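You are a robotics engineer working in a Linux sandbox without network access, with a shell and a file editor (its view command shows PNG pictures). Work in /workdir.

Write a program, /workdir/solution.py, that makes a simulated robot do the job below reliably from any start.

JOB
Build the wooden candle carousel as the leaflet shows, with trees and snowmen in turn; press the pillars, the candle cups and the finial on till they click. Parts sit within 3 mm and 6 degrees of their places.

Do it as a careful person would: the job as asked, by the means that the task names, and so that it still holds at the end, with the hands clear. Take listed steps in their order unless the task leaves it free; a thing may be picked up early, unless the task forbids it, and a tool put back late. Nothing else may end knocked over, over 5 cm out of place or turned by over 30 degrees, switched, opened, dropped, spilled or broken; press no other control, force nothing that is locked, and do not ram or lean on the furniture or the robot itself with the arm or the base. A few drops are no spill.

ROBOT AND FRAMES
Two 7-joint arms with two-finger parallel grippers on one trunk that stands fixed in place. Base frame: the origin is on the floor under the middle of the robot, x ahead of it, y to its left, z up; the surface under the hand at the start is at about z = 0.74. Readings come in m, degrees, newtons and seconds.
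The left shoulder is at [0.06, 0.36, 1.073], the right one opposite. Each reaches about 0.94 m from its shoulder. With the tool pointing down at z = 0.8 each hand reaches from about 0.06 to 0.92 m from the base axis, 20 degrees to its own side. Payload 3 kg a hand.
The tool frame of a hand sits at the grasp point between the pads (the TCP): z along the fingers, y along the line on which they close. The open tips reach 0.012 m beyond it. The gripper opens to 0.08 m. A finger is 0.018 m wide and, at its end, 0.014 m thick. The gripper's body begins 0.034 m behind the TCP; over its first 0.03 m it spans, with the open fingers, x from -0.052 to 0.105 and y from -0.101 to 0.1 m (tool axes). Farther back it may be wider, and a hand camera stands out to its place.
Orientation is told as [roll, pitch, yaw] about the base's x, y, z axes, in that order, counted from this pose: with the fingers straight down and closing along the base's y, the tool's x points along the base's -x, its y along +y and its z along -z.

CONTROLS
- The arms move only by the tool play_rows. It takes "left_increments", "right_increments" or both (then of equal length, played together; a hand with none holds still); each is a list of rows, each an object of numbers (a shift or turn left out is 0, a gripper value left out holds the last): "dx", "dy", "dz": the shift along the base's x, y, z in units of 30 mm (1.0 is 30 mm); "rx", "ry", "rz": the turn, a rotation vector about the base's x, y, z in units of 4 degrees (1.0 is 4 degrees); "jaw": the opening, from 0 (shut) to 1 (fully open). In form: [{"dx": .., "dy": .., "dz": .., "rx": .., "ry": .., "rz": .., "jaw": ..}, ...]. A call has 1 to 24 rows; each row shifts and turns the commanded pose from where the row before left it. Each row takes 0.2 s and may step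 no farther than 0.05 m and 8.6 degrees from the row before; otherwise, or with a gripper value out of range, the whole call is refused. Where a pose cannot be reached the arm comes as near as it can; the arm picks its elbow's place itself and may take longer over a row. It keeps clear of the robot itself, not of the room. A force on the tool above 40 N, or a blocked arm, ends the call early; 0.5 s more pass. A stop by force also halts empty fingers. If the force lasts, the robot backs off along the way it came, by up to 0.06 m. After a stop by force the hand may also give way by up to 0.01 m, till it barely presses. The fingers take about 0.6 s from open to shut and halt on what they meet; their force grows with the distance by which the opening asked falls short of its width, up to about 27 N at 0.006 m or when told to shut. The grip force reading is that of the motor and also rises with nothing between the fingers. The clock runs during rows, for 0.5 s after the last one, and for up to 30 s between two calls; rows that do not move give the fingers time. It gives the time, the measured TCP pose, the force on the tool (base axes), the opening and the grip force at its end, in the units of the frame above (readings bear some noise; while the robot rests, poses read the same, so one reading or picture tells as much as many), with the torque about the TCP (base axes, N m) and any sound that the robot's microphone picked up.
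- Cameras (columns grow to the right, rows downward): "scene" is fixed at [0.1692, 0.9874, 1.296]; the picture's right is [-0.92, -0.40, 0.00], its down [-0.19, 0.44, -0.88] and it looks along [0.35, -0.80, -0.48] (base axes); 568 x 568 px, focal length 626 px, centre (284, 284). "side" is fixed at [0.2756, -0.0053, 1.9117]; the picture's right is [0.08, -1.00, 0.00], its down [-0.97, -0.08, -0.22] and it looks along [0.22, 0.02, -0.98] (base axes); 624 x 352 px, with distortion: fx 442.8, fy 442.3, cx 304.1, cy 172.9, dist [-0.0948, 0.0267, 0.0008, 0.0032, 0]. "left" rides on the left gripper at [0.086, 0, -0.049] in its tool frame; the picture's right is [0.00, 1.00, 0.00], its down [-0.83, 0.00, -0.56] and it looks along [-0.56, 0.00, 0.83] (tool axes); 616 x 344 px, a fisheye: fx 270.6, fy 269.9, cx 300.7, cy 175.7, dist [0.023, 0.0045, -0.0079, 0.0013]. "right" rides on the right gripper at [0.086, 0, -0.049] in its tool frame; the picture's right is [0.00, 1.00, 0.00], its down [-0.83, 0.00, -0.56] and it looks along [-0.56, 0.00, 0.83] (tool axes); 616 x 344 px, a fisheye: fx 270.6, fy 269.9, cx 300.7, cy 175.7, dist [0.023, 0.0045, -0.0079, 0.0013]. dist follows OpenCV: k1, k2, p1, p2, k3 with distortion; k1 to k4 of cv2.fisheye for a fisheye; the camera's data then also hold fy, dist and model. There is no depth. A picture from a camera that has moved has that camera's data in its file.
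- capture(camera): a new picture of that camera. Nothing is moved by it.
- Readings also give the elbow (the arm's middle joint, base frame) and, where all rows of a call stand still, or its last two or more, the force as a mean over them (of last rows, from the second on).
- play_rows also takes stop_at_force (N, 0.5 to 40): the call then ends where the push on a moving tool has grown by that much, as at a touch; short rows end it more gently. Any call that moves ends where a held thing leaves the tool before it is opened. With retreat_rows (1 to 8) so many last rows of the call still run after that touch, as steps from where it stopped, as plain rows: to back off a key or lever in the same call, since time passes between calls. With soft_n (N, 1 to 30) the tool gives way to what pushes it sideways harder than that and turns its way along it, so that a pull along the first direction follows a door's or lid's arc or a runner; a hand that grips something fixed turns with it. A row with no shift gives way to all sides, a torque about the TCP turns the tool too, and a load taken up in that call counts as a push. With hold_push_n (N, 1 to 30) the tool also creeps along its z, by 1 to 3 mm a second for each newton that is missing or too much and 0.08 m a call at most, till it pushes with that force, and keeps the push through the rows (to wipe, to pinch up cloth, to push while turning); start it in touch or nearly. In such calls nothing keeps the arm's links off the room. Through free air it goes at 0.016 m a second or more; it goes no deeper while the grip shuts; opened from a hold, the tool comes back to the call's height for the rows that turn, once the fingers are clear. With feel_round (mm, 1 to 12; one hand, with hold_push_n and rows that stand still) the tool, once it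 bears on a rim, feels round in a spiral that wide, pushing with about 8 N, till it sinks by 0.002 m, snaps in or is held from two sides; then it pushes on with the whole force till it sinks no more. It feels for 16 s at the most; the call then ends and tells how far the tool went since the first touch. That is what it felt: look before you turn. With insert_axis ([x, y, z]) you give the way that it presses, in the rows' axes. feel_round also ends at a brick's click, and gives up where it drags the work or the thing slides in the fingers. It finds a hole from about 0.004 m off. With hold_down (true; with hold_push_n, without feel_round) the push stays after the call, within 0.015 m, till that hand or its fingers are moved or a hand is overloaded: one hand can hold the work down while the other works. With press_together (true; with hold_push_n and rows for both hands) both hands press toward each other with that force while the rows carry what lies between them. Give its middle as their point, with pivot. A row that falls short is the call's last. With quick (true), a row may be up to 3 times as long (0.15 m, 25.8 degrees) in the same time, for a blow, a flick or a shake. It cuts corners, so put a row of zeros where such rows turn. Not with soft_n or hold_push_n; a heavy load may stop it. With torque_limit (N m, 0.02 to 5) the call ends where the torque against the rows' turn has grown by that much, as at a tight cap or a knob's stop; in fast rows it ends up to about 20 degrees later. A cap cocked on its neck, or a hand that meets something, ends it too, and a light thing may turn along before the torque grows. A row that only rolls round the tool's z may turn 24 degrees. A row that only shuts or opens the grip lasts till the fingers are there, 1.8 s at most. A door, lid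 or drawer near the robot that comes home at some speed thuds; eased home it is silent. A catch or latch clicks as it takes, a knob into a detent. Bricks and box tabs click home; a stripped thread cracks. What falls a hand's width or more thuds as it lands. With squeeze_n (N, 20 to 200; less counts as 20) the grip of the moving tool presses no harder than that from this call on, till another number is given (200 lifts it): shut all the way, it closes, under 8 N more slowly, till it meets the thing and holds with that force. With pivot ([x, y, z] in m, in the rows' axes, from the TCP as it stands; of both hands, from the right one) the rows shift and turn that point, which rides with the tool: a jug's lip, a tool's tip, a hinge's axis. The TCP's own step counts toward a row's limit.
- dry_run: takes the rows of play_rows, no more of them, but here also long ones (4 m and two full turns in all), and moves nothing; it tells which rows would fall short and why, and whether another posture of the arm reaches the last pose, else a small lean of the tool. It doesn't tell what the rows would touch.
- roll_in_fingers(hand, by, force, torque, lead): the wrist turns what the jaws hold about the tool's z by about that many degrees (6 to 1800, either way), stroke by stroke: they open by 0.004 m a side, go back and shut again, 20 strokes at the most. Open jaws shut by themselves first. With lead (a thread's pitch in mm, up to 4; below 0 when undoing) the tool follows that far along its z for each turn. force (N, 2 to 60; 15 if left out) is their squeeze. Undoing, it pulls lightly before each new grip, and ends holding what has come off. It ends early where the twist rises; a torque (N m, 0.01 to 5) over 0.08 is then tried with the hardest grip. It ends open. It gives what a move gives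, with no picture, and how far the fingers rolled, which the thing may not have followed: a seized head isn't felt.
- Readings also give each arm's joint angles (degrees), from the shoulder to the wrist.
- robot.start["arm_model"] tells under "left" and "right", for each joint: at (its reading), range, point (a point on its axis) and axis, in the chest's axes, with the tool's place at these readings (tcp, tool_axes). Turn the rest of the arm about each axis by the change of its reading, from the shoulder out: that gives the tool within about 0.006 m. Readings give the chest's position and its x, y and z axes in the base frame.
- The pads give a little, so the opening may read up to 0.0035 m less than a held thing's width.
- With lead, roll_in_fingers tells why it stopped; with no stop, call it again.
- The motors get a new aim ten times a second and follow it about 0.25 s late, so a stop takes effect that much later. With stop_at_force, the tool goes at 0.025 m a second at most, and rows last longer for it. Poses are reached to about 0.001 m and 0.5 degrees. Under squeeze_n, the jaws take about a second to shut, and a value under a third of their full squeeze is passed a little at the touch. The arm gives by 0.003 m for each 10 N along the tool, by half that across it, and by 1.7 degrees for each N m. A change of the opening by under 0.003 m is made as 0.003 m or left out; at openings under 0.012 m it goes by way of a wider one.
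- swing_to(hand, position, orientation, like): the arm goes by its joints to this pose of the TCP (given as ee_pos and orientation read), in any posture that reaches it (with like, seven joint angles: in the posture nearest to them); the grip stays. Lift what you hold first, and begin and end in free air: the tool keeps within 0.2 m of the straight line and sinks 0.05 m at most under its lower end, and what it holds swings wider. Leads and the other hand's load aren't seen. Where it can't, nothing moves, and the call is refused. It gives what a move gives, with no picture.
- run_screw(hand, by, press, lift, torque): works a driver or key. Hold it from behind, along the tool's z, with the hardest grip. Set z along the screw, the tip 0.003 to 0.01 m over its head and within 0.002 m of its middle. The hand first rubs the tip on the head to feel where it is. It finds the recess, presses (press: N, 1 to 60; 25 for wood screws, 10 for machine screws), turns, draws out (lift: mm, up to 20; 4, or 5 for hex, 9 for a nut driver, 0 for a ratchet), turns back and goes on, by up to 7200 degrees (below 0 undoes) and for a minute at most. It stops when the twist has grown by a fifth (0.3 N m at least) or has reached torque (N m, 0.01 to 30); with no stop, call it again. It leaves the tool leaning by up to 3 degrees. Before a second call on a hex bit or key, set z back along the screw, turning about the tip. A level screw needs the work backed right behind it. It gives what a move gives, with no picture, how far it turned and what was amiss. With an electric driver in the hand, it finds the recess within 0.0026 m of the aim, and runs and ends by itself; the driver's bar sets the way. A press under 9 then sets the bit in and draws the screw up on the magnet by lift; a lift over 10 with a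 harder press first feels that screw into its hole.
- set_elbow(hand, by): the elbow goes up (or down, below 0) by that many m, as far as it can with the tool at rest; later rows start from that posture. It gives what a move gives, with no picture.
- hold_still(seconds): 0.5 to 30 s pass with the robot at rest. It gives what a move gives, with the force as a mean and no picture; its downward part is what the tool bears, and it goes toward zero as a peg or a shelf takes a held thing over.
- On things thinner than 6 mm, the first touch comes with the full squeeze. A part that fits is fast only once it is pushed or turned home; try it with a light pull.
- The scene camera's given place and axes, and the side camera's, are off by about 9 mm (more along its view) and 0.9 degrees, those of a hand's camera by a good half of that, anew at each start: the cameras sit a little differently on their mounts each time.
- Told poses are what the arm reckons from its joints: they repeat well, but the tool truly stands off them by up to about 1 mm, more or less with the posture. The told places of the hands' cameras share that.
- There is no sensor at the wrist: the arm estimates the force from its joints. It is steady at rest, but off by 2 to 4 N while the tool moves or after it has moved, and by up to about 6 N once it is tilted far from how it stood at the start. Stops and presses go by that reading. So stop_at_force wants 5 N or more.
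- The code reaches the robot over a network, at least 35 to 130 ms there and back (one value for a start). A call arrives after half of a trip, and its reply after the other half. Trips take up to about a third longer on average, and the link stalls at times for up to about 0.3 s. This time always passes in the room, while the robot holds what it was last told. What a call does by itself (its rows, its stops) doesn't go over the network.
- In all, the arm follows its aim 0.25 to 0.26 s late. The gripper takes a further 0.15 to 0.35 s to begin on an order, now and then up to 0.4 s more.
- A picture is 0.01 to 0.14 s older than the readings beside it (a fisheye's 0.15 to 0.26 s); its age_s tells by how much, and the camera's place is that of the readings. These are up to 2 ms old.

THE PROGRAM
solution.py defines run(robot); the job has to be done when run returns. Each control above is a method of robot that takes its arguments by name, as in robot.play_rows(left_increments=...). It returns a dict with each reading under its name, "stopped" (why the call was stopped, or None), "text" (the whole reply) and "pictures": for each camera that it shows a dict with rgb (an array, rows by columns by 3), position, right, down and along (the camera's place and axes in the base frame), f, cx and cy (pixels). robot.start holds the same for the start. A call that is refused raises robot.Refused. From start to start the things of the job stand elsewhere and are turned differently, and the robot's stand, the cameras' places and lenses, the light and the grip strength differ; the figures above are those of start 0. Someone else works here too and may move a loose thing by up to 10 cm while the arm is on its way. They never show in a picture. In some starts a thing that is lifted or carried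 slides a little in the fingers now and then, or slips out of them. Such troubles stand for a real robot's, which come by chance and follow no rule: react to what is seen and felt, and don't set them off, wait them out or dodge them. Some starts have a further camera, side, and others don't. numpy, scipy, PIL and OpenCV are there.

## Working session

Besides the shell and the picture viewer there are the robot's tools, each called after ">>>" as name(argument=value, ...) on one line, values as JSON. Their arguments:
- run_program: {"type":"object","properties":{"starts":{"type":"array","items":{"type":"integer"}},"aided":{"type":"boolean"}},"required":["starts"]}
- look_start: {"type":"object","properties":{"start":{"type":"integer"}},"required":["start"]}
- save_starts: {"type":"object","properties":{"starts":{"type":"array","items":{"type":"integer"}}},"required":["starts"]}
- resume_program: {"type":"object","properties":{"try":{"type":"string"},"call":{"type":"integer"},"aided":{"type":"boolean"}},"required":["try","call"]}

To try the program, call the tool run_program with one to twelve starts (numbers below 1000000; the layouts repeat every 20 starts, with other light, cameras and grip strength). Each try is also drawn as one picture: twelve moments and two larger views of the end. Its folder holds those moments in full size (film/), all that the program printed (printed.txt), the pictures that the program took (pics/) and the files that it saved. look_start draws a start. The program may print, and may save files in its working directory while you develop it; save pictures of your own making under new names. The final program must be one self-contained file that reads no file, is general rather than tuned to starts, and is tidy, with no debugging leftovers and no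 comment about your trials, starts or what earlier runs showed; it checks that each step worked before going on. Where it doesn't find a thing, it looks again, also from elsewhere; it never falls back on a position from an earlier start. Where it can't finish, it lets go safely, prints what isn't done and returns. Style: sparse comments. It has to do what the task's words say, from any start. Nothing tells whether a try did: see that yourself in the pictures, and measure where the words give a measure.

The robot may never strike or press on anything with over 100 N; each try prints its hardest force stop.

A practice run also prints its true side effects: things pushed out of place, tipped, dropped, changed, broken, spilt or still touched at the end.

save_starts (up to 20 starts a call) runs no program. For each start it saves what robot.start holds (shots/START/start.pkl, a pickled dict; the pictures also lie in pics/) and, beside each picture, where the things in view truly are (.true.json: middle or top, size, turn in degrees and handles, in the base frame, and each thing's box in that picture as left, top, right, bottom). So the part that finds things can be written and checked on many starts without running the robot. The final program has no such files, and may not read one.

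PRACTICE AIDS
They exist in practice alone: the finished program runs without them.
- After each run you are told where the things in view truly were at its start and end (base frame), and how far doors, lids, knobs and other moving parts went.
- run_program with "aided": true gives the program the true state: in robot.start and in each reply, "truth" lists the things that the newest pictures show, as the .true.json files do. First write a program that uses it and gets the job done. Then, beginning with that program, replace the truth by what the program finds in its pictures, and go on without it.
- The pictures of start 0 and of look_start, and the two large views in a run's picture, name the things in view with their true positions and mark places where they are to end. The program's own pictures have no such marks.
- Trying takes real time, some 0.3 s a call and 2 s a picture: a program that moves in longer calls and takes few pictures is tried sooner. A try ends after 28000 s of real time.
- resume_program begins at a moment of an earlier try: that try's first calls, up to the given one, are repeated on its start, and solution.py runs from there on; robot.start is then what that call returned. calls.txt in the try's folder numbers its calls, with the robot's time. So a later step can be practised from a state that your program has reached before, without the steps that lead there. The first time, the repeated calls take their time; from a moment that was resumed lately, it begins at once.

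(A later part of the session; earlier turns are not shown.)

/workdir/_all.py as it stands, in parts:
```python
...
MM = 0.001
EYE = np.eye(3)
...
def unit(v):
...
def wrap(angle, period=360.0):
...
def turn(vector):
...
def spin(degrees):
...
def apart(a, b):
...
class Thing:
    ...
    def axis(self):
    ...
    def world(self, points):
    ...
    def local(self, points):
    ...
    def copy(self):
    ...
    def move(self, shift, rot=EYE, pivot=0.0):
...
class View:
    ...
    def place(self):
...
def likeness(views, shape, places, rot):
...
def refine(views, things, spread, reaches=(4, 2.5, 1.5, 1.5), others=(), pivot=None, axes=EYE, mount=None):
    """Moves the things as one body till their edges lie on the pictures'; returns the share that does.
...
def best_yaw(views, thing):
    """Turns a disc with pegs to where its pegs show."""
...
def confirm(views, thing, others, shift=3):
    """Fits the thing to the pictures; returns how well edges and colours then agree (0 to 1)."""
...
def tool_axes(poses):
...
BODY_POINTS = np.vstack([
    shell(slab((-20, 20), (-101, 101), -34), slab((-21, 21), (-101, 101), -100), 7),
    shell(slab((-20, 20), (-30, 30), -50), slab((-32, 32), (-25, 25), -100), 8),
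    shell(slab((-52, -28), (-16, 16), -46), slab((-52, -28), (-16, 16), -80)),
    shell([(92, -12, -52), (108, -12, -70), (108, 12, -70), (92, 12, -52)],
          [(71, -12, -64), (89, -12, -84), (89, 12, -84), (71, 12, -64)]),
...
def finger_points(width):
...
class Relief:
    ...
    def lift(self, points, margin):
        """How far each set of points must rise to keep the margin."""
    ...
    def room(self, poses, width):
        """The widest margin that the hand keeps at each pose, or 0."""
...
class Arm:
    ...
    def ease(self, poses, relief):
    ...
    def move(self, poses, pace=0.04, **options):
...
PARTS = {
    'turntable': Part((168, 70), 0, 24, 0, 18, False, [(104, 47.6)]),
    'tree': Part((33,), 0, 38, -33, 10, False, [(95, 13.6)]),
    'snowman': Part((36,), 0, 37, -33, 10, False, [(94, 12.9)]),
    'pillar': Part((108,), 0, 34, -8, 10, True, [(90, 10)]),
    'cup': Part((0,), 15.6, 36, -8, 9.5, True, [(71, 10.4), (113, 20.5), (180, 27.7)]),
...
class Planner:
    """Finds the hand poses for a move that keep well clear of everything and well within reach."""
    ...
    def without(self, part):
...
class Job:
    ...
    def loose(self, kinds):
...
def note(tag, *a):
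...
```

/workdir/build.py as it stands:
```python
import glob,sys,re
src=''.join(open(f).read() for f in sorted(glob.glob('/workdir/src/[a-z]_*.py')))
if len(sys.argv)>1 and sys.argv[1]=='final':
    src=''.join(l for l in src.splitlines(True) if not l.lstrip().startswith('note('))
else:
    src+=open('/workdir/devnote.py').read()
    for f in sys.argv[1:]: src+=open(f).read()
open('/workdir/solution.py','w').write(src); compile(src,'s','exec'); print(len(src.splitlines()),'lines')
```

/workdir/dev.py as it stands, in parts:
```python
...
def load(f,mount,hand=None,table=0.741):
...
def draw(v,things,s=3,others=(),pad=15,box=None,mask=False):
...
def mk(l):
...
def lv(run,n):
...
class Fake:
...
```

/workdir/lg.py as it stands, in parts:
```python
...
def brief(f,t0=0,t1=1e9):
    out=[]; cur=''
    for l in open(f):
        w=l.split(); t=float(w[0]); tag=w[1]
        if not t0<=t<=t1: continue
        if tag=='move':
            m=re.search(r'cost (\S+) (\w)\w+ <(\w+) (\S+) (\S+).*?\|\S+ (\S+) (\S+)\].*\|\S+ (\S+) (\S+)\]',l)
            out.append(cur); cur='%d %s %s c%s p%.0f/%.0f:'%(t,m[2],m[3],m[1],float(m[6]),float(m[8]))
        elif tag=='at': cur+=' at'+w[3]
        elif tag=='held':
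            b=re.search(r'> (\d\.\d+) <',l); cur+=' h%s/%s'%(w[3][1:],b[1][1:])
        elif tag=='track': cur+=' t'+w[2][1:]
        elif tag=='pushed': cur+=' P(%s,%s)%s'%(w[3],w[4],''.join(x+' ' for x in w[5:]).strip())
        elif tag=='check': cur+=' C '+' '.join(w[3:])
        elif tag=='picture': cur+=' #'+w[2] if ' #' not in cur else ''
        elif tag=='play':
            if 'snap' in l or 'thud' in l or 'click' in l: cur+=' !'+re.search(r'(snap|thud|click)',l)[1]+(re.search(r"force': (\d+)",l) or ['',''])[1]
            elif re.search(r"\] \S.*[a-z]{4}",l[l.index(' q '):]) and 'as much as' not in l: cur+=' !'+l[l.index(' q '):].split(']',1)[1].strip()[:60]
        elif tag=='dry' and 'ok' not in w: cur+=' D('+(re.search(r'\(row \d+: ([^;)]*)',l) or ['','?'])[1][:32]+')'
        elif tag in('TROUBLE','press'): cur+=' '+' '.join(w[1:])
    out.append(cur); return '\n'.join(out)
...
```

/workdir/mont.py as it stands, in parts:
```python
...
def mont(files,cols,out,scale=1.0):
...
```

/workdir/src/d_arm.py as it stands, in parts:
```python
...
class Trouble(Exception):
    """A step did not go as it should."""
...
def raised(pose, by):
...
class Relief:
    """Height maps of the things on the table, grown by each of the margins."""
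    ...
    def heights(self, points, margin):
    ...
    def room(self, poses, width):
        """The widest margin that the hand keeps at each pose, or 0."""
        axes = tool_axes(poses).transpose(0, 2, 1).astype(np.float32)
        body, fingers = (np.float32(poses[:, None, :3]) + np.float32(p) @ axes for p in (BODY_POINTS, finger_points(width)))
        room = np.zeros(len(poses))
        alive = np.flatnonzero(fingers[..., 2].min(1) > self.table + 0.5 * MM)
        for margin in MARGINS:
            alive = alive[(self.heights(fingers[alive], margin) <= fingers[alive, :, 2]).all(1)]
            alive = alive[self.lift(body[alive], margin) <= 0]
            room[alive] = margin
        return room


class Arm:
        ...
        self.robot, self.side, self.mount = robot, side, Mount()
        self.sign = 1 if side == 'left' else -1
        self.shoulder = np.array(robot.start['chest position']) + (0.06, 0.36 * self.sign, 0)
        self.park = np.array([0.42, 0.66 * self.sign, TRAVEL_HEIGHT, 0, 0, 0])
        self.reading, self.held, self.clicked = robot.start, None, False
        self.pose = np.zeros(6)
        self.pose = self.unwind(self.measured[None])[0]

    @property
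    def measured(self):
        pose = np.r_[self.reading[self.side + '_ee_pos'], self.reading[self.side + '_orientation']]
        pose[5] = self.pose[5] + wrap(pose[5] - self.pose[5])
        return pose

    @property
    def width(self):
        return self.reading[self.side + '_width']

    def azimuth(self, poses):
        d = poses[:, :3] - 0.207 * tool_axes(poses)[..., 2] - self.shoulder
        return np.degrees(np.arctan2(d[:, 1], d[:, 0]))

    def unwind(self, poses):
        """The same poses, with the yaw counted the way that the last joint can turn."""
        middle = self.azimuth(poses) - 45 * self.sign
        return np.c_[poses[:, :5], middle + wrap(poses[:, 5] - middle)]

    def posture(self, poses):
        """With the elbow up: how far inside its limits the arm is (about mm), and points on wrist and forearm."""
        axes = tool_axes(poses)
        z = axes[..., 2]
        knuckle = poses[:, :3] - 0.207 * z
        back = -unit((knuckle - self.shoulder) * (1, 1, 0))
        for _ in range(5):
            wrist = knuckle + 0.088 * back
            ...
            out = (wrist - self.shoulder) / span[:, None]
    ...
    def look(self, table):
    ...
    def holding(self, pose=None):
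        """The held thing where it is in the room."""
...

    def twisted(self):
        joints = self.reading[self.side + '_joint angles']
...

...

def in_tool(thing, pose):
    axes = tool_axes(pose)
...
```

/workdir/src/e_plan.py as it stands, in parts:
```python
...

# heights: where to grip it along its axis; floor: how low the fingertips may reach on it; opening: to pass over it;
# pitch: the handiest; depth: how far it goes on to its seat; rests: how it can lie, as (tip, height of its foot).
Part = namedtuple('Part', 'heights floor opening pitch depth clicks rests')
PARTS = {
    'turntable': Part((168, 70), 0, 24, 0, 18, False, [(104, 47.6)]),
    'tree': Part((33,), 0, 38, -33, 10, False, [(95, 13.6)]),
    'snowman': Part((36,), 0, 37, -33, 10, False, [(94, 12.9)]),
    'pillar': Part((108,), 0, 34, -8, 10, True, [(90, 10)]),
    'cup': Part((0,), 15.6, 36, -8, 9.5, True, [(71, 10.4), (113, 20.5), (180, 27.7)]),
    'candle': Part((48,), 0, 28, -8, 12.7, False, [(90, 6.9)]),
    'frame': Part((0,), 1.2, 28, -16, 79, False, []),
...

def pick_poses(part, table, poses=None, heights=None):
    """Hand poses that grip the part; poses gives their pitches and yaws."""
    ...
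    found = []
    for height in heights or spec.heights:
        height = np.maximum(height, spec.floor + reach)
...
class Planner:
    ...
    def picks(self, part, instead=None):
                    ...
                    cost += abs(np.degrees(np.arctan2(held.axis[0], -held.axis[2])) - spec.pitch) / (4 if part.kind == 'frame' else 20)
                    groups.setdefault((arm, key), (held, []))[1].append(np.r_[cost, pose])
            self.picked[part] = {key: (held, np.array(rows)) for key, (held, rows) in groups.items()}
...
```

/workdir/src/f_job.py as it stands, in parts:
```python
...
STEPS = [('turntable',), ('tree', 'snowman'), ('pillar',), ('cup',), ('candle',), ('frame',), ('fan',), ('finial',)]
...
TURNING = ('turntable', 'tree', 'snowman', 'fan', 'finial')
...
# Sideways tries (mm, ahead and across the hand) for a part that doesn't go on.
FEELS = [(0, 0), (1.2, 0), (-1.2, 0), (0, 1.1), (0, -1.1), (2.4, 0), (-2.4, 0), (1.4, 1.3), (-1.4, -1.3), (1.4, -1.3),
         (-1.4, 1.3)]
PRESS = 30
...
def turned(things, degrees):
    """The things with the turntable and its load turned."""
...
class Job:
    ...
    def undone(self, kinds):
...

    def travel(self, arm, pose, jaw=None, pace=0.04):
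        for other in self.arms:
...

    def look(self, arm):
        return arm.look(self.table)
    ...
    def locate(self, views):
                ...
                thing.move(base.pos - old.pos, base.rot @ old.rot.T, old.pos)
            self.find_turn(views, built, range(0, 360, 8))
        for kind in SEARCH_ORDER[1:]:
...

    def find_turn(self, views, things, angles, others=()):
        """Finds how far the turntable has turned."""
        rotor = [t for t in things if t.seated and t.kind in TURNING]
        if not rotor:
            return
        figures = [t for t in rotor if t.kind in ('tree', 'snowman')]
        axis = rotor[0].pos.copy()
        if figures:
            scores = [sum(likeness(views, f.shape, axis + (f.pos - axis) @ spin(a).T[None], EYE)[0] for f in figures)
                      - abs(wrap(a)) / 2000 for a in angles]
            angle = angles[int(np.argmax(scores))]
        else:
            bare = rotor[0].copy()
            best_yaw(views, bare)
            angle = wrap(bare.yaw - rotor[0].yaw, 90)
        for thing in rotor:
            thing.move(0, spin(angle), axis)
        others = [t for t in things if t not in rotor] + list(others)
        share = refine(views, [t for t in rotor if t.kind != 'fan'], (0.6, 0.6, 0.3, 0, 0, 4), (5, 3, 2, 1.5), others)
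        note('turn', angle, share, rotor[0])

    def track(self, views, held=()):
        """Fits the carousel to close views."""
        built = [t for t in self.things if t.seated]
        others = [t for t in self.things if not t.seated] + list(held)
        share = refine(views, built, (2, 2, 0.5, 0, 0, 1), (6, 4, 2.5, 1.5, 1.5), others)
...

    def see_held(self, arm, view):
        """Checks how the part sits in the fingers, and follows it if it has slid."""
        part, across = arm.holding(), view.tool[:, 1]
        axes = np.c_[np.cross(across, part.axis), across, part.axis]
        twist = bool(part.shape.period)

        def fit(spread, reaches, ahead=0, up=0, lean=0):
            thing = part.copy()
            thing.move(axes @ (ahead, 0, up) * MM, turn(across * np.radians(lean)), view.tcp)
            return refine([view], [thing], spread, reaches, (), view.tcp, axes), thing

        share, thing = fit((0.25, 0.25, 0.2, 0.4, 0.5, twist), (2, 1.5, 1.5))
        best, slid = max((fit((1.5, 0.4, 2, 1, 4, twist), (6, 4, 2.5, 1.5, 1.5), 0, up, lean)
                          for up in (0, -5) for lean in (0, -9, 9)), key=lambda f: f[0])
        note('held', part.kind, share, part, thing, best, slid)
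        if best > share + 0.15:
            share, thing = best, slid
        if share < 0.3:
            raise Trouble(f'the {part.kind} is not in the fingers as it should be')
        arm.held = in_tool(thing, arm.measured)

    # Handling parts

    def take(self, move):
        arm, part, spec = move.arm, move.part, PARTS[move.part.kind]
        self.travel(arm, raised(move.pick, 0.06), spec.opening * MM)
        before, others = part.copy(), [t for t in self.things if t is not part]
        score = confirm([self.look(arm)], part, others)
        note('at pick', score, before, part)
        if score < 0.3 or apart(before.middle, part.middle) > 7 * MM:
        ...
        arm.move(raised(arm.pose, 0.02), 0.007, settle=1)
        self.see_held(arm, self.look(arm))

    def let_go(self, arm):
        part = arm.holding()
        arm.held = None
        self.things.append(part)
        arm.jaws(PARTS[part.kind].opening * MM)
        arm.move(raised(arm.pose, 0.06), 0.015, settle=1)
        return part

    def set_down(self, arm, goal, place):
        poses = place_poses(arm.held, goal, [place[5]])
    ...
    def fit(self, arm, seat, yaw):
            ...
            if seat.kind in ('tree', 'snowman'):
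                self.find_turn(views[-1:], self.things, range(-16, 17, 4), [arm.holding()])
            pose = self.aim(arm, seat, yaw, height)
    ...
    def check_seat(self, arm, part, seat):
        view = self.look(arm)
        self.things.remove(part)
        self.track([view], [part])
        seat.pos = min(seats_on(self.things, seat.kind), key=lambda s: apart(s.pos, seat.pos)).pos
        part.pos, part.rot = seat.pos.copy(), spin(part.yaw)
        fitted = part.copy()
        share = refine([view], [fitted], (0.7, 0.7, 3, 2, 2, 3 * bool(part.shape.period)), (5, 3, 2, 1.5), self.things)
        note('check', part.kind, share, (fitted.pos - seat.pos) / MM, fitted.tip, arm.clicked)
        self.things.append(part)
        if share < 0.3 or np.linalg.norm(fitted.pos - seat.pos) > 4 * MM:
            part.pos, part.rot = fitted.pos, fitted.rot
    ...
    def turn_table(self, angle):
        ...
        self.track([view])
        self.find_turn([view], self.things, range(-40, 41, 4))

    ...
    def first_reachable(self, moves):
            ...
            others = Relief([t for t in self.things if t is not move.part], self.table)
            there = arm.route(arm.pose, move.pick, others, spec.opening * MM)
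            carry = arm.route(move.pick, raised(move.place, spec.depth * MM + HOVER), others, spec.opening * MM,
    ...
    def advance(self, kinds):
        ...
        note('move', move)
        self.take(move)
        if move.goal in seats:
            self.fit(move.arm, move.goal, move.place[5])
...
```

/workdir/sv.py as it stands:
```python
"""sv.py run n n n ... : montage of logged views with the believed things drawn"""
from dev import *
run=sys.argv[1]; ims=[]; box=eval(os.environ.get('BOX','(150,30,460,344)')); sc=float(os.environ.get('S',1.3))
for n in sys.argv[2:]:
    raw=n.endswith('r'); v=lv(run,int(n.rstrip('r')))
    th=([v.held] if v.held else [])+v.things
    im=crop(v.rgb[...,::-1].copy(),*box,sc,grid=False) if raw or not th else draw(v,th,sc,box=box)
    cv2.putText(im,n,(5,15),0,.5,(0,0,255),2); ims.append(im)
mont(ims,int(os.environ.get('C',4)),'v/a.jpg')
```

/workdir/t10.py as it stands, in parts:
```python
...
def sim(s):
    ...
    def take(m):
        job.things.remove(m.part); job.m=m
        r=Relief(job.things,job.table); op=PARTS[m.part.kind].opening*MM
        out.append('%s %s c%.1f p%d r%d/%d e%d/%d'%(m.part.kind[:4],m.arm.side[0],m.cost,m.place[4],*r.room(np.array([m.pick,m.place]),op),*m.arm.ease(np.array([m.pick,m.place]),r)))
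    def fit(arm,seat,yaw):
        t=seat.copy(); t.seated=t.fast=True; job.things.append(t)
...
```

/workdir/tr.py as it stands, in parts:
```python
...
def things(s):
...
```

View /workdir/v/a.jpg

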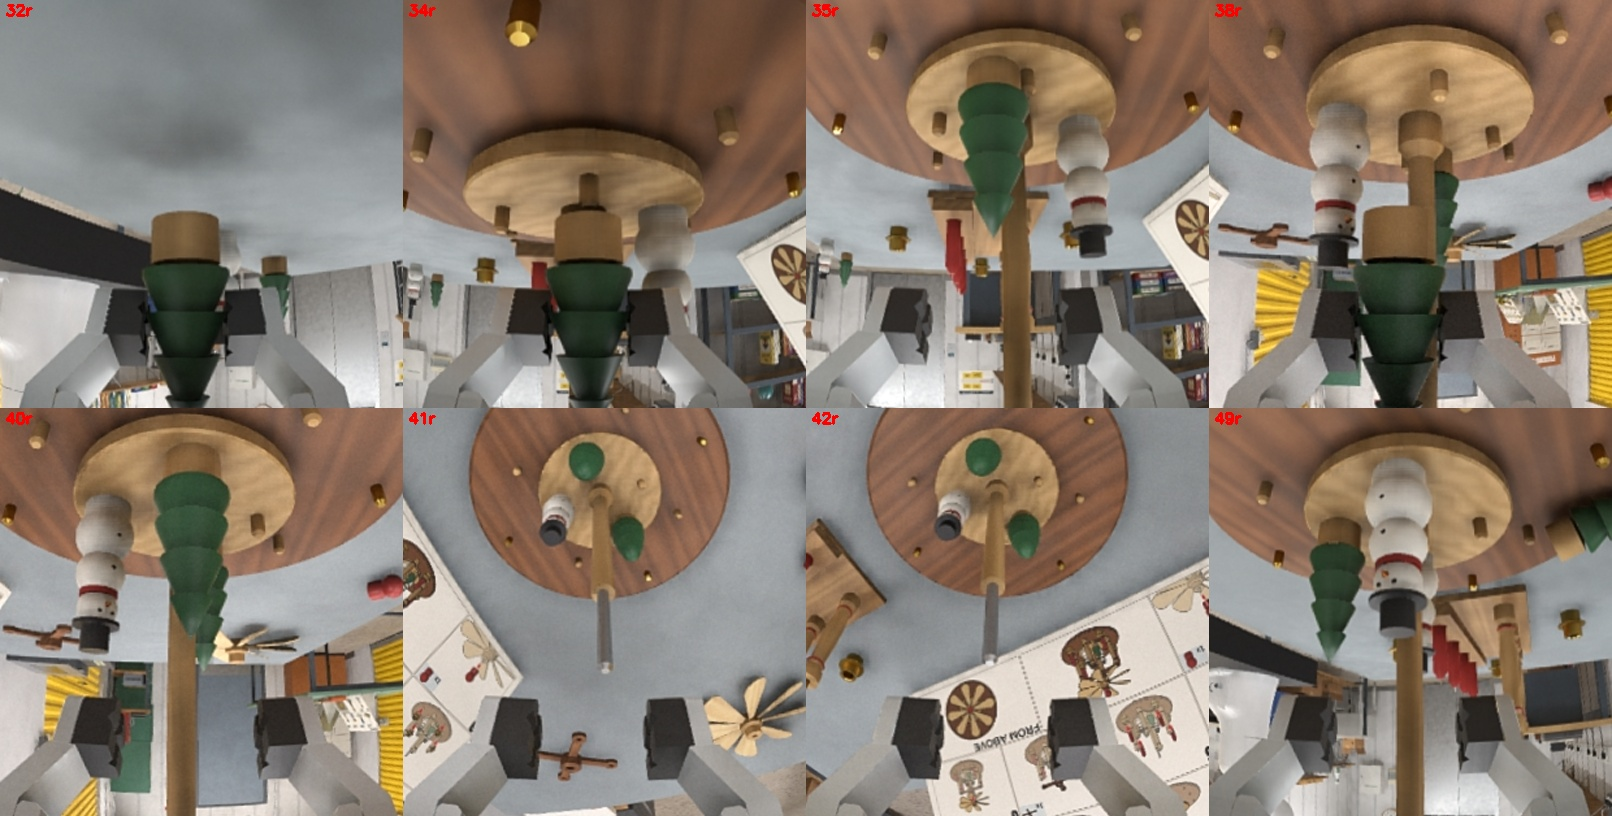

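```bash
cd /workdir && S=1.2 python3 sv.py 007_start109 78 84 87 129 146 147 148 149; awk '$1>550' runs/007_start109/log.txt | grep "held cup\|held fan\|held fini\|found cup\|found fan\|at pick.*cup" | cut -c1-200 | sed 's/<[a-z]* //g' | sed -n '1,10p;14,30p'
```

```text
564.3 at pick 0.97 518.1 -424.8 740.6 tip0.0 0.0> 518.2 -424.5 740.7 tip0.0 0.0>
571.8 held cup 0.76 518.6 -424.4 760.4 tip0.1 5.8> 518.2 -424.1 760.2 tip0.6 -57.5> 0.99 518.1 -423.3 760.1 tip2.6 -77.0>
576.6 held cup 0.85 520.2 -34.4 813.1 tip0.5 -34.3> 520.2 -34.5 813.1 tip0.6 -30.3> 0.85 520.2 -34.9 813.3 tip0.9 -35.2>
579.6 held cup 0.77 519.5 -32.0 777.3 tip0.5 -21.3> 519.5 -32.2 777.3 tip0.5 -15.1> 0.84 519.5 -33.0 777.6 tip0.9 -38.7>
599.1 at pick 0.92 764.4 -112.1 741.1 tip0.0 0.0> 765.0 -111.6 741.3 tip0.0 0.0>
606.6 held cup 0.70 765.5 -110.8 761.2 tip0.0 -165.1> 765.2 -111.4 761.1 tip0.5 35.9> 0.94 767.5 -112.1 759.2 tip2.0 150.9>
613.2 held cup 0.13 440.5 64.2 812.3 tip0.8 44.4> 440.4 64.3 812.2 tip0.9 31.6> 0.94 439.1 65.0 809.7 tip5.7 -10.3>
616.5 held cup 0.93 441.7 64.5 777.4 tip0.5 11.0> 441.7 64.5 777.5 tip0.5 2.6> 0.93 441.7 64.5 777.5 tip0.6 -8.0>
638.2 at pick 0.00 468.9 -184.2 740.3 tip0.0 0.0> 468.9 -184.2 740.3 tip0.0 0.0>
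688.2 found fan [0.87 561.8 528.9 740.8 tip0.0 27.2>]
718.9 held cup 0.90 533.2 141.9 812.1 tip0.1 155.0> 533.6 141.8 812.0 tip0.3 153.2> 0.92 533.6 141.4 811.7 tip0.5 -151.7>
721.8 held cup 0.85 537.0 142.1 777.6 tip0.3 153.2> 537.3 142.2 777.4 tip0.5 159.7> 0.86 537.3 141.9 777.2 tip0.5 -170.5>
935.9 held fan 0.12 562.6 529.1 760.2 tip0.0 27.2> 563.0 529.0 760.5 tip0.3 26.9> 0.19 567.9 530.8 755.3 tip10.2 29.1>
992.6 found fan [0.86 739.4 440.1 740.8 tip0.0 34.3>]
992.6 found cup [0.64 615.6 55.0 762.8 tip0.0 0.0 S> 0.63 439.6 55.8 762.8 tip0.0 0.0 S> 0.55 528.0 143.4 762.8 tip0.0 0.0 S> 0.51 527.2 -32.6 762.8 tip0.0 0.0 S>]
1030.3 held fan 0.83 739.6 439.2 761.1 tip0.0 34.4> 740.0 438.7 761.0 tip0.2 34.4> 0.83 740.0 438.7 761.0 tip0.2 34.4>
1037.2 held fan 0.84 527.7 55.4 998.1 tip0.2 34.4> 527.7 55.5 998.3 tip0.1 34.4> 0.84 527.7 55.5 998.3 tip0.1 34.4>
1040.4 held fan 0.81 528.6 54.2 963.9 tip0.1 34.4> 528.4 54.1 964.0 tip0.2 34.4> 0.82 528.4 54.1 964.0 tip0.2 34.4>
1069.0 held finial 0.77 514.2 223.9 770.6 tip84.1 69.1> 514.3 223.8 771.1 tip84.3 69.1> 0.98 515.3 226.0 767.6 tip74.7 69.2>
1075.7 held finial 1.00 526.9 55.3 998.5 tip0.5 173.6> 527.0 55.7 998.5 tip0.5 -179.6> 1.00 525.9 52.4 998.7 tip8.4 74.9>
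1078.6 held finial 0.96 528.6 53.8 962.0 tip0.5 -179.6> 528.5 54.4 962.0 tip0.5 -168.9> 1.00 528.9 55.5 960.9 tip3.1 -114.3>
```

View /workdir/v/a.jpg

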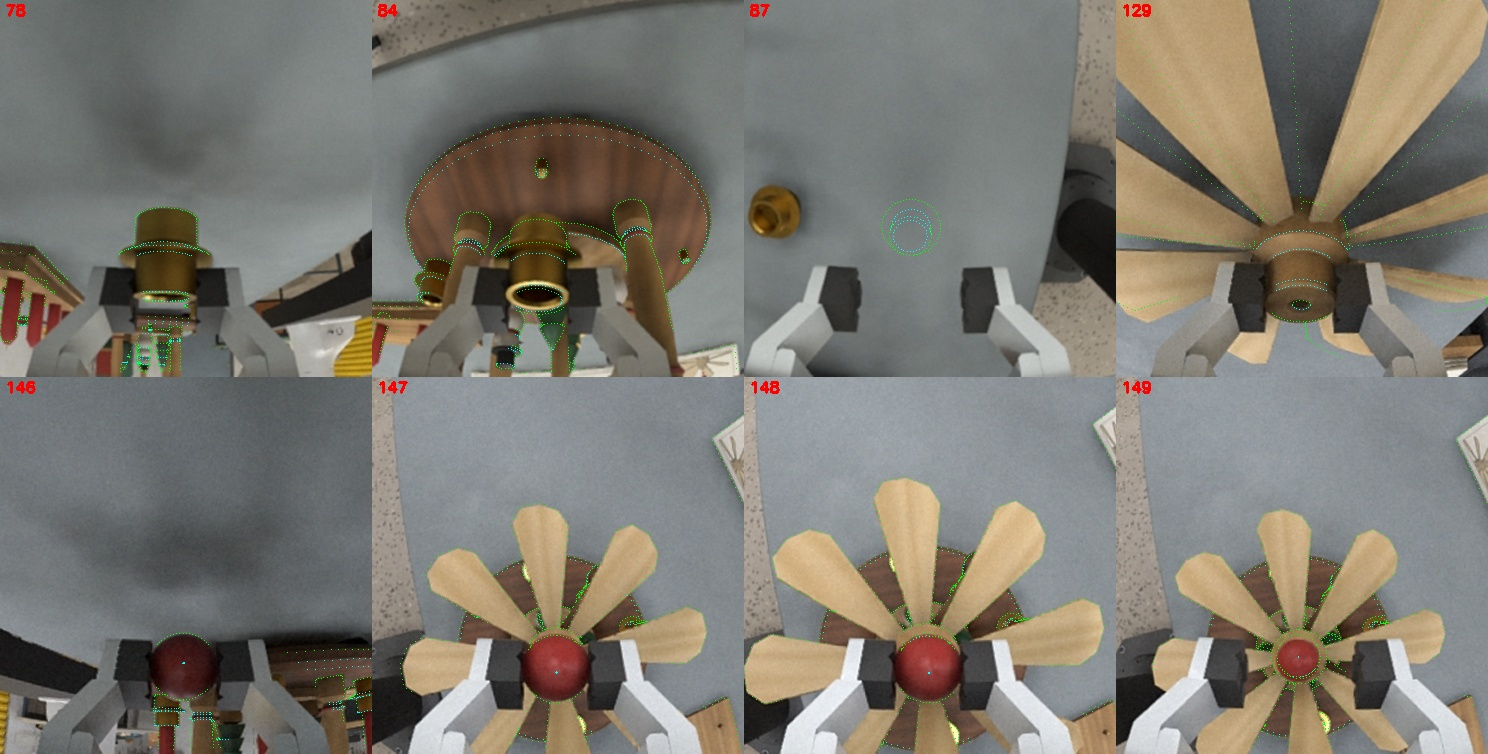

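```bash
cd /workdir && cat > t12.py <<'EOF'
from dev import *
ims=[]
for run,n in [('007_start109',n) for n in(129,84,83,78,146,147)]:
    v=lv(run,n); part=v.held; across=v.tool[:,1]; axes=np.c_[np.cross(across,part.axis),across,part.axis]; tw=3*bool(part.shape.period)
    res=[]; t0=time.time()
    for up,lean,twist in itertools.product((0,-5),(0,-10,10,-20,20),(0,-15,15) if part.kind=='fan' else (0,)):
        t=part.copy(); t.move(axes@(0,0,up)*MM,turn(across*np.radians(lean))@turn(part.axis*np.radians(twist)),v.tcp)
        q=refine([v],[t],(1.5,.4,2,1,4,tw),(12,8,5,3,2,1.5),(),v.tcp,axes); res.append((q,up,lean,twist,t))
    res.sort(key=lambda r:-r[0]); print(n,part.kind,'%.1fs'%(time.time()-t0))
    for q,up,lean,twist,t in res[:4]:
        R=Rotation.from_matrix(t.rot@part.rot.T); c=part.local(v.tcp)
        print('  %.2f'%q,up,lean,twist,'shift at tcp',((t.world(c)-v.tcp)@axes*1000).round(1),'turn',(R.as_rotvec(degrees=True)@axes).round(1))
    t=part.copy(); print('  tight %.2f'%refine([v],[t],(.4,.3,.3,.4,.5,tw/3),(4,2.5,1.5,1.5),(),v.tcp,axes),((t.pos-part.pos)@axes*1000).round(1))
    ims.append(draw(v,[res[0][-1]],1.2,box=(150,30,460,344)))
mont(ims[:4],4,'v/a.jpg')
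EOF
python3 t12.py; grep -n "" runs/007_start109/log.txt | awk -F'[: ]' '$2>925 && $2<937' | cut -c1-200
```

```text
129 fan 1.6s
  0.81 0 -20 0 shift at tcp [ 0.3 -0.6  0.4] turn [ 0.  -0.1  6.6]
  0.80 0 -10 0 shift at tcp [ 0.3 -0.6  0.4] turn [ 0.  -0.2  6.6]
  0.80 0 -10 15 shift at tcp [ 0.3 -0.6  0.4] turn [ 0.  -0.2  6.6]
  0.80 -5 -10 15 shift at tcp [ 0.3 -0.6  0.4] turn [ 0.  -0.2  6.6]
  tight 0.13 [ 0.3 -0.2  0.4]
84 cup 0.2s
  0.93 0 20 0 shift at tcp [ 1.1  0.2 -2.4] turn [0.5 5.6 0.1]
  0.93 -5 0 0 shift at tcp [ 1.2  0.2 -2.5] turn [0.5 5.2 0. ]
  0.92 -5 -10 0 shift at tcp [ 1.   0.3 -2.4] turn [ 0.4  4.9 -0.1]
  0.92 0 0 0 shift at tcp [ 1.   0.2 -2.4] turn [0.5 5.2 0.1]
  tight 0.73 [-1.2  0.3 -1. ]
83 cup 0.2s
  0.95 0 -20 0 shift at tcp [ 1.1 -0.6 -1.9] turn [-0.6 -2.1  0.3]
  0.94 -5 -10 0 shift at tcp [ 1.2 -0.6 -2. ] turn [-0.6 -1.9  0.1]
  0.93 0 -10 0 shift at tcp [ 1.1 -0.6 -1.9] turn [-0.6 -1.9  0.1]
  0.93 0 10 0 shift at tcp [ 1.3 -0.6 -2. ] turn [-0.5 -1.5 -0.1]
  tight 0.67 [-0.2 -0.7 -0.1]
78 cup 0.2s
  0.98 0 0 0 shift at tcp [-0.2  0.3 -0.4] turn [ 0.3 -2.5  0. ]
  0.98 0 10 0 shift at tcp [-0.1  0.3 -0.4] turn [ 0.2 -2.3  0. ]
  0.98 -5 0 0 shift at tcp [-0.1  0.2 -0.4] turn [ 0.2 -2.5  0. ]
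  0.98 -5 10 0 shift at tcp [ 0.1  0.3 -0.4] turn [ 0.2 -2.2  0.2]
  tight 0.87 [ 0.7  0.4 -0.3]
146 finial 0.1s
  1.00 0 0 0 shift at tcp [0.7 0.2 1.4] turn [0. 1. 0.]
  0.98 0 20 0 shift at tcp [ 1.2  0.2 -0.2] turn [ 0.2 15.9  0.1]
  0.98 -5 20 0 shift at tcp [ 1.2  0.2 -0.8] turn [ 0.3 16.   0.1]
  0.95 -5 10 0 shift at tcp [ 1.   0.2 -0.3] turn [ 0.1 12.2  0. ]
  tight 0.89 [0.5 0.1 0.2]
147 finial 0.1s
  1.00 -5 0 0 shift at tcp [-0.2 -0.  -1.1] turn [-0.   3.2  0. ]
  1.00 -5 10 0 shift at tcp [-0.  -0.  -1.4] turn [0.1 6.5 0. ]
  1.00 -5 -20 0 shift at tcp [-0.9 -0.  -0.4] turn [  0.3 -16.   -0.1]
  1.00 -5 20 0 shift at tcp [-0.  -0.  -1.5] turn [0.1 6.8 0. ]
  tight 0.98 [-0.4 -0.  -0. ]
803:927.0   play l 24  [562.3 528.2 875.4|0.1 0.0 11.9] F [-0.20 1.20 -0.10] w37.8 q [-63 21 44 131 -25 36 11]   
804:928.4   play l 4  [562.6 528.5 834.2|0.1 -0.1 11.9] F [0.00 1.30 -0.80] w37.8 q [-59 26 38 130 -31 32 15]   
805:928.4 picture 128
806:928.4 at pick 0.85 <fan 561.8 528.9 740.8 tip0.0 27.2> <fan 562.3 529.1 740.7 tip0.0 27.2>
807:930.7   play l 7  [563.1 528.8 786.0|0.1 -0.1 11.9] F [0.70 0.90 0.20] w37.8 q [-55 33 32 128 -38 28 20]   
808:932.8   play l 7 {'stop_at_force': 8} [562.1 528.6 774.3|0.1 -0.1 11.8] F [1.20 0.70 -0.30] w37.8 q [-53 35 31 127 -39 27 21]   
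809:934.1   play l 1  [562.0 528.7 774.4|0.1 -0.1 11.9] F [1.20 0.90 -0.20] w21.6 q [-53 35 31 127 -39 27 21]   
810:935.9   play l 6  [562.2 529.0 793.9|0.1 -0.1 11.9] F [1.40 0.90 -2.20] w21.6 q [-55 32 33 128 -37 29 19]   
811:935.9 picture 129
812:935.9 held fan 0.12 <fan 562.6 529.1 760.2 tip0.0 27.2> <fan 563.0 529.0 760.5 tip0.3 26.9> 0.19 <fan 567.9 530.8 755.3 tip10.2 29.1>
813:935.9 TROUBLE the fan is not in the fingers as it should be
```

```bash
cd /workdir && python3 - <<'EOF'
p='src/d_arm.py'; s=open(p).read()
s=s.replace("""            alive = alive[(self.heights(fingers[alive], margin) <= fingers[alive, :, 2]).all(1)]""",
"""            alive = alive[(self.heights(fingers[alive], margin) <= fingers[alive, :, 2] + 0.8 * margin * MM).all(1)]""")
a=s.index("    def twisted(self):"); b=s.index("def in_tool")
s=s[:a]+'''    @property
    def swivel(self):
        return abs(self.reading[self.side + '_joint angles'][2])

    def raise_elbow(self):
        if self.swivel > 12:
            try:
                self.reading = self.robot.set_elbow(hand=self.side, by=0.15)
                note('play', self, 0, 'elbow')
            except self.robot.Refused as refusal:
                note('elbow refused', refusal)
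                pass

    def untwist(self):
        """Takes the plain posture with the elbow up, at the parking place."""
        try:
            self.reading = self.robot.swing_to(hand=self.side, position=[float(v) for v in raised(self.park, 0.05)[:3]],
                                               orientation=[0.0, 0.0, 0.0], like=[-40, -18, 0, 131, 0, 67, -40])
            note('play', self, 0, 'swing')
        except self.robot.Refused as refusal:
            note('swing refused', refusal)
            return
        self.pose = self.unwind(self.measured[None])[0]


'''+s[b:]
open(p,'w').write(s)

p='src/e_plan.py'; s=open(p).read()
s=s.replace("'turntable': Part((168, 70),","'turntable': Part((168, 110, 70),")
s=s.replace("'tree': Part((33,),","'tree': Part((33, 24, 43),").replace("'snowman': Part((36,),","'snowman': Part((36, 30, 16),")
s=s.replace("'pillar': Part((108,),","'pillar': Part((108, 80, 50),").replace("'candle': Part((48,),","'candle': Part((48, 36),")
s=s.replace("# heights: where to grip it along its axis;","# heights: where to grip it along its axis, best first;")
s=s.replace("def pick_poses(part, table, poses=None, heights=None):","def pick_poses(part, table, poses=None):")
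s=s.replace("for height in heights or spec.heights:","for height in spec.heights[:1] if part.standing else spec.heights:")
s=s.replace("""                    groups.setdefault(""","""                    cost += min(max(abs(part.local(pose[:3])[2] / MM - spec.heights[0]) - 6, 0) / 3, 2) * bool(spec.heights[0])
                    groups.setdefault(""")
open(p,'w').write(s)

p='src/f_job.py'; s=open(p).read()
a=s.index("    def travel(self"); b=s.index("    def look(self, arm)")
s=s[:a]+'''    def make_way(self, arm):
        for other in self.arms:
            if other is not arm and apart(other.pose, other.park) > 0.02:
                self.park(other)
        arm.raise_elbow()
        if arm.swivel > 50 and not arm.held:
            self.park(arm)

    def travel(self, arm, pose, jaw=None, pace=0.04):
        self.make_way(arm)
        self.go(arm, pose, jaw, pace)

    def go(self, arm, pose, jaw=None, pace=0.04):
        route = arm.route(arm.pose, pose, Relief(self.things, self.table), max(arm.width, jaw or 0), arm.held)
        if route is None:
            raise Trouble(f'the {arm.side} arm finds no way')
        arm.move(route, pace, jaw=jaw, settle=2)
        arm.raise_elbow()

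    def park(self, arm):
        arm.raise_elbow()
        self.go(arm, arm.park)
        if arm.swivel > 30:
            arm.untwist()

'''+s[b:]
a=s.index("    def find_turn(self"); b=s.index("    def track(self")
s=s[:a]+'''    def find_turn(self, views, things, angles, others=()):
        """Finds how far the turntable has turned, trying each of the angles."""
        rotor = [t for t in things if t.seated and t.kind in TURNING]
        others = [t for t in things if t not in rotor] + list(others)
        fits = []
        for angle in angles:
            copies = turned(rotor, angle)
            share = refine(views, [t for t in copies if t.kind != 'fan'], (0.6, 0.6, 0.3, 0, 0, 4), (5, 3, 2, 1.5), others)
            fits.append((share - 0.03 * bool(angle), copies[0]))
        best, old = max(fits, key=lambda f: f[0])[1], rotor[0].copy()
        note('turn', wrap(best.yaw - old.yaw), [f[0] for f in fits], best)
        for thing in rotor:
            thing.move(best.pos - old.pos, best.rot @ old.rot.T, old.pos)

    def likely_turns(self, views, built):
        table = built[0]
        figures = [t for t in built if t.kind in ('tree', 'snowman')]
        bare = table.copy()
        best_yaw(views, bare)
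        angles = np.arange(0, 360, 8)
        scores = [sum(likeness(views, f.shape, table.pos + (f.pos - table.pos) @ spin(a).T[None], EYE)[0] for f in figures)
                  for a in angles]
        return [0, wrap(bare.yaw - table.yaw, 90)] + list(angles[np.argsort(scores)[-3:]]) * bool(figures)

'''+s[b:]
s=s.replace("self.find_turn(views, built, range(0, 360, 8))","self.find_turn(views, built, self.likely_turns(views, built))")
s=s.replace("range(-16, 17, 4), [arm.holding()])","(0, -9, 9), [arm.holding()])")
s=s.replace("self.find_turn([view], self.things, range(-40, 41, 4))","self.find_turn([view], self.things, range(-36, 37, 9))")
a=s.index("    def see_held(self"); b=s.index("    # Handling parts")
s=s[:a]+'''    def see_held(self, arm, view):
        """Checks how the part sits in the fingers, and follows it if it has slid."""
        part, across = arm.holding(), view.tool[:, 1]
        axes = np.c_[np.cross(across, part.axis), across, part.axis]
        spins = 3 * bool(part.shape.period)
        end_on = part.kind == 'finial' and abs(part.axis @ unit(view.tcp - view.eye)) > 0.95

        def fit(spread, reaches, up=0, lean=0, twist=0):
            thing = part.copy()
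            thing.move(part.axis * up * MM, turn(across * np.radians(lean)) @ turn(part.axis * np.radians(twist)), view.tcp)
            share = refine([view], [thing], spread, reaches, (), view.tcp, axes)
            return share - 0.3 * np.linalg.norm(thing.axis - part.axis), thing

        share, thing = fit((0.4, 0.3, 0.3, 0.4, 0.5, spins), (4, 2.5, 1.5, 1.5))
        note('held', part.kind, share, axes.T @ (thing.pos - part.pos) / MM)
        if share < 0.88:
            starts = itertools.product((0, -6), (0, -10, 10, -22, 22), (0, -15, 15) if part.kind == 'fan' else (0,))
            best, slid = max((fit((1.5, 0.4, 2, 1, 0.5 if end_on else 4, spins), (12, 8, 5, 3, 2, 1.5), *start)
                              for start in starts), key=lambda f: f[0])
            if best > share + 0.08:
                note('slid', best, axes.T @ (slid.world(part.local(view.tcp)) - view.tcp) / MM, axes.T @ Rotation.from_matrix(slid.rot @ part.rot.T).as_rotvec(degrees=True))
                share, thing = best, slid
        if share < 0.3:
            raise Trouble(f'the {part.kind} is not in the fingers as it should be')
        arm.held = in_tool(thing, arm.measured)

'''+s[b:]
s=s.replace("""        score = confirm([self.look(arm)], part, others)
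""","""        view = self.look(arm)
        score = confirm([view], part, others)
        if abs(part.axis[2]) < 0.97:
            reverse = before.copy()
            reverse.move(0, spin(180), before.middle)
            if confirm([view], reverse, others) > score + 0.05:
                part.pos, part.rot = reverse.pos, reverse.rot
                note('TROUBLE', 'reversed')
                return False
""")
s=s.replace("""        self.see_held(arm, self.look(arm))

    def let_go""","""        self.see_held(arm, self.look(arm))
        return True

    def let_go""")
s=s.replace("""        self.take(move)
        if move.goal in seats:""","""        if not self.take(move):
            return
        if move.goal in seats:""")
s=s.replace("""        self.track([view], [part])
        seat.pos""","""        self.things.append(part)
        self.track([view])
        if part.kind in ('tree', 'snowman'):
            self.find_turn([view], self.things, (0, -9, 9, -18, 18))
        self.things.remove(part)
        seat.pos""").replace("""        view = self.look(arm)
        self.things.remove(part)
        self.things.append(part)
""","""        view = self.look(arm)
""")
s=s.replace("""            there = arm.route(arm.pose, move.pick""","""            self.make_way(arm)
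            there = arm.route(arm.pose, move.pick""")
s=s.replace("""FEELS = [(0, 0), (1.2, 0), (-1.2, 0), (0, 1.1), (0, -1.1), (2.4, 0), (-2.4, 0), (1.4, 1.3), (-1.4, -1.3), (1.4, -1.3),
         (-1.4, 1.3)]""","""FEELS = [(0, 0), (1.2, 0), (-1.2, 0), (0, 1.2), (0, -1.2), (2.4, 0), (-2.4, 0), (1.5, 1.4), (-1.5, -1.4), (1.5, -1.4),
         (-1.5, 1.4), (3.6, 0), (-3.6, 0)]""")
open(p,'w').write(s)
EOF
python3 - <<'EOF'
s=open('/workdir/lg.py').read()
s=s.replace("""            b=re.search(r'> (\\d\\.\\d+) <',l); cur+=' h%s/%s'%(w[3][1:],b[1][1:])""","""            cur+=' h'+w[3][1:]
        elif tag=='slid': cur+=' SLID'+re.sub(r'(\\.\\d)\\d',r'\\1',' '.join(w[2:]))
        elif tag=='turn' and w[2]!='options' and abs(float(w[2]))>2.5: cur+=' turn'+w[2]
        elif tag in('elbow','swing'): cur+=' '+' '.join(w[1:])[:150]""")
s=s.replace("and 'as much as' not in l","and 'the force on the tool changed' not in l")
s=s.replace("""cur+=' P(%s,%s)%s'%(w[3],w[4],''.join(x+' ' for x in w[5:]).strip())""","""cur+=' P%.1f'%float(w[7][:-1])""")
s=s.replace("""cur+=' C '+' '.join(w[3:])""","""cur+=' C'+re.sub(r'(\\.\\d)\\d',r'\\1',' '.join(w[3:-1]))""")
s=s.replace("elif tag=='track': cur+=' t'+w[2][1:]","elif tag=='track': cur+=' t'+w[2][1:] if float(w[2])<.65 else ''")
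s=s.replace("cur+=' h'+w[3][1:]","cur+=' h'+w[3][1:] if float(w[3])<.7 else ''")
s=s.replace("elif tag=='at': cur+=' at'+w[3]","elif tag=='at': cur+=' at'+w[3] if float(w[3])<.65 else ''")
open('/workdir/lg.py','w').write(s)
EOF
sed -i 's/job.things.remove(m.part); job.m=m/job.things.remove(m.part)/; s/    def fit(arm,seat,yaw):/        return True\n    def fit(arm,seat,yaw):/; s/    out=\[\]$/    out=[]; job.make_way=lambda a:0/' t10.py
cat > t13.py <<'EOF'
from dev import *
def state(run,n):
    d=pickle.load(open(glob.glob(f'runs/{run}*')[0]+'/views/state%02d.pkl'%n,'rb')); job=Job(Fake(0)); job.things=mk(d['things']); job.table=d['table']; job.area=d['area']
    for a,(p,e) in zip(job.arms,d['arms']): a.pose=p; a.mount.error=e; a.mount.known=True; a.can_follow=lambda *l:True
    job.make_way=lambda a:0
    return job
if __name__=='__main__':
    job=state(sys.argv[1],int(sys.argv[2])); job.take=lambda m:False; job.turn_table=lambda a:(print('turn',a),setattr(job,'things',turned(job.things,a)))
    t0=time.time(); job.advance(next(k for k in STEPS if job.undone(k))); print(time.time()-t0)
EOF
python3 t13.py 007_start104 8 2>&1 | cut -c1-250 | tail -5
```

```text
    t0=time.time(); job.advance(next(k for k in STEPS if job.undone(k))); print(time.time()-t0)
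                    ~~~~~~~~~~~^^^^^^^^^^^^^^^^^^^^^^^^^^^^^^^^^^^^^^^^^
  File "/workdir/_all.py", line 1584, in advance
    raise Trouble(f'no way to move the {parts[0].kind}')
_all.Trouble: no way to move the tree
```

```bash
cd /workdir && cat > t14.py <<'EOF'
from t13 import *
job=state(sys.argv[1],int(sys.argv[2])); part=[t for t in job.loose([sys.argv[3]])][0]; print(fmt(part))
P=Planner(job.arms,job.things,job.table); poses=pick_poses(part,job.table); R=P.without(part); op=PARTS[part.kind].opening*MM
for p in poses[:24]:
    A=tool_axes(p); b=p[:3]+BODY_POINTS@A.T; f=p[:3]+finger_points(op)@A.T
    print(fmt(p),R.room(p[None],op),'body %.0f fing %.1f own %.0f'%(R.lift(b,2)*1000,R.lift(f,2)*1000,Relief([part],job.table).lift(b,2)*1000),[int(a.ease(a.unwind(p[None]),R)[0]) for a in job.arms])
EOF
python3 t14.py 007_start104 8 tree | cut -c1-150 | awk 'NR==1||NR>8'; python3 build.py
```

```text
<tree 665.7 94.1 775.5 tip97.3 12.7>
[700.0 101.8 776.6|0.0 -24.0 192.7] [0.] body 56 fing 7.5 own -26 [28, -77]
[696.3 101.0 776.0|0.0 -16.0 12.7] [0.] body 56 fing 9.9 own -15 [-1, -1]
[699.0 101.6 776.0|0.0 -16.0 192.7] [0.] body 55 fing 8.6 own -24 [55, -47]
[697.1 101.2 775.1|0.0 -8.0 12.7] [0.] body 58 fing 10.5 own -18 [-1, -1]
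[698.2 101.4 775.1|0.0 -8.0 192.7] [0.] body 57 fing 9.9 own -23 [-1, -1]
[697.7 101.3 774.0|0.0 0.0 12.7] [0.] body 59 fing 12.1 own -20 [-1, -1]
[697.7 101.3 774.0|0.0 0.0 192.7] [0.] body 59 fing 12.1 own -20 [-1, -1]
[698.2 101.4 775.1|0.0 8.0 12.7] [0.] body 57 fing 9.9 own -23 [-1, -1]
[697.1 101.2 775.1|0.0 8.0 192.7] [0.] body 58 fing 10.5 own -18 [-1, -1]
[699.0 101.6 776.0|0.0 16.0 12.7] [0.] body 55 fing 8.6 own -24 [55, -47]
[696.3 101.0 776.0|0.0 16.0 192.7] [0.] body 56 fing 9.9 own -15 [-1, -1]
[700.0 101.8 776.6|0.0 24.0 12.7] [0.] body 51 fing 7.5 own -26 [28, -77]
[695.3 100.8 776.6|0.0 24.0 192.7] [0.] body 74 fing 9.3 own -12 [-1, -1]
[701.1 102.1 776.9|0.0 32.0 12.7] [0.] body 45 fing 8.7 own -26 [-1, -1]
[694.2 100.5 776.9|0.0 32.0 192.7] [0.] body 103 fing 8.7 own -8 [-1, -1]
[702.3 102.4 776.9|0.0 40.0 12.7] [0.] body 8 fing 8.2 own -27 [-1, -1]
[693.0 100.3 776.9|0.0 40.0 192.7] [0.] body 119 fing 11.1 own -3 [-1, -1]
1696 lines
```

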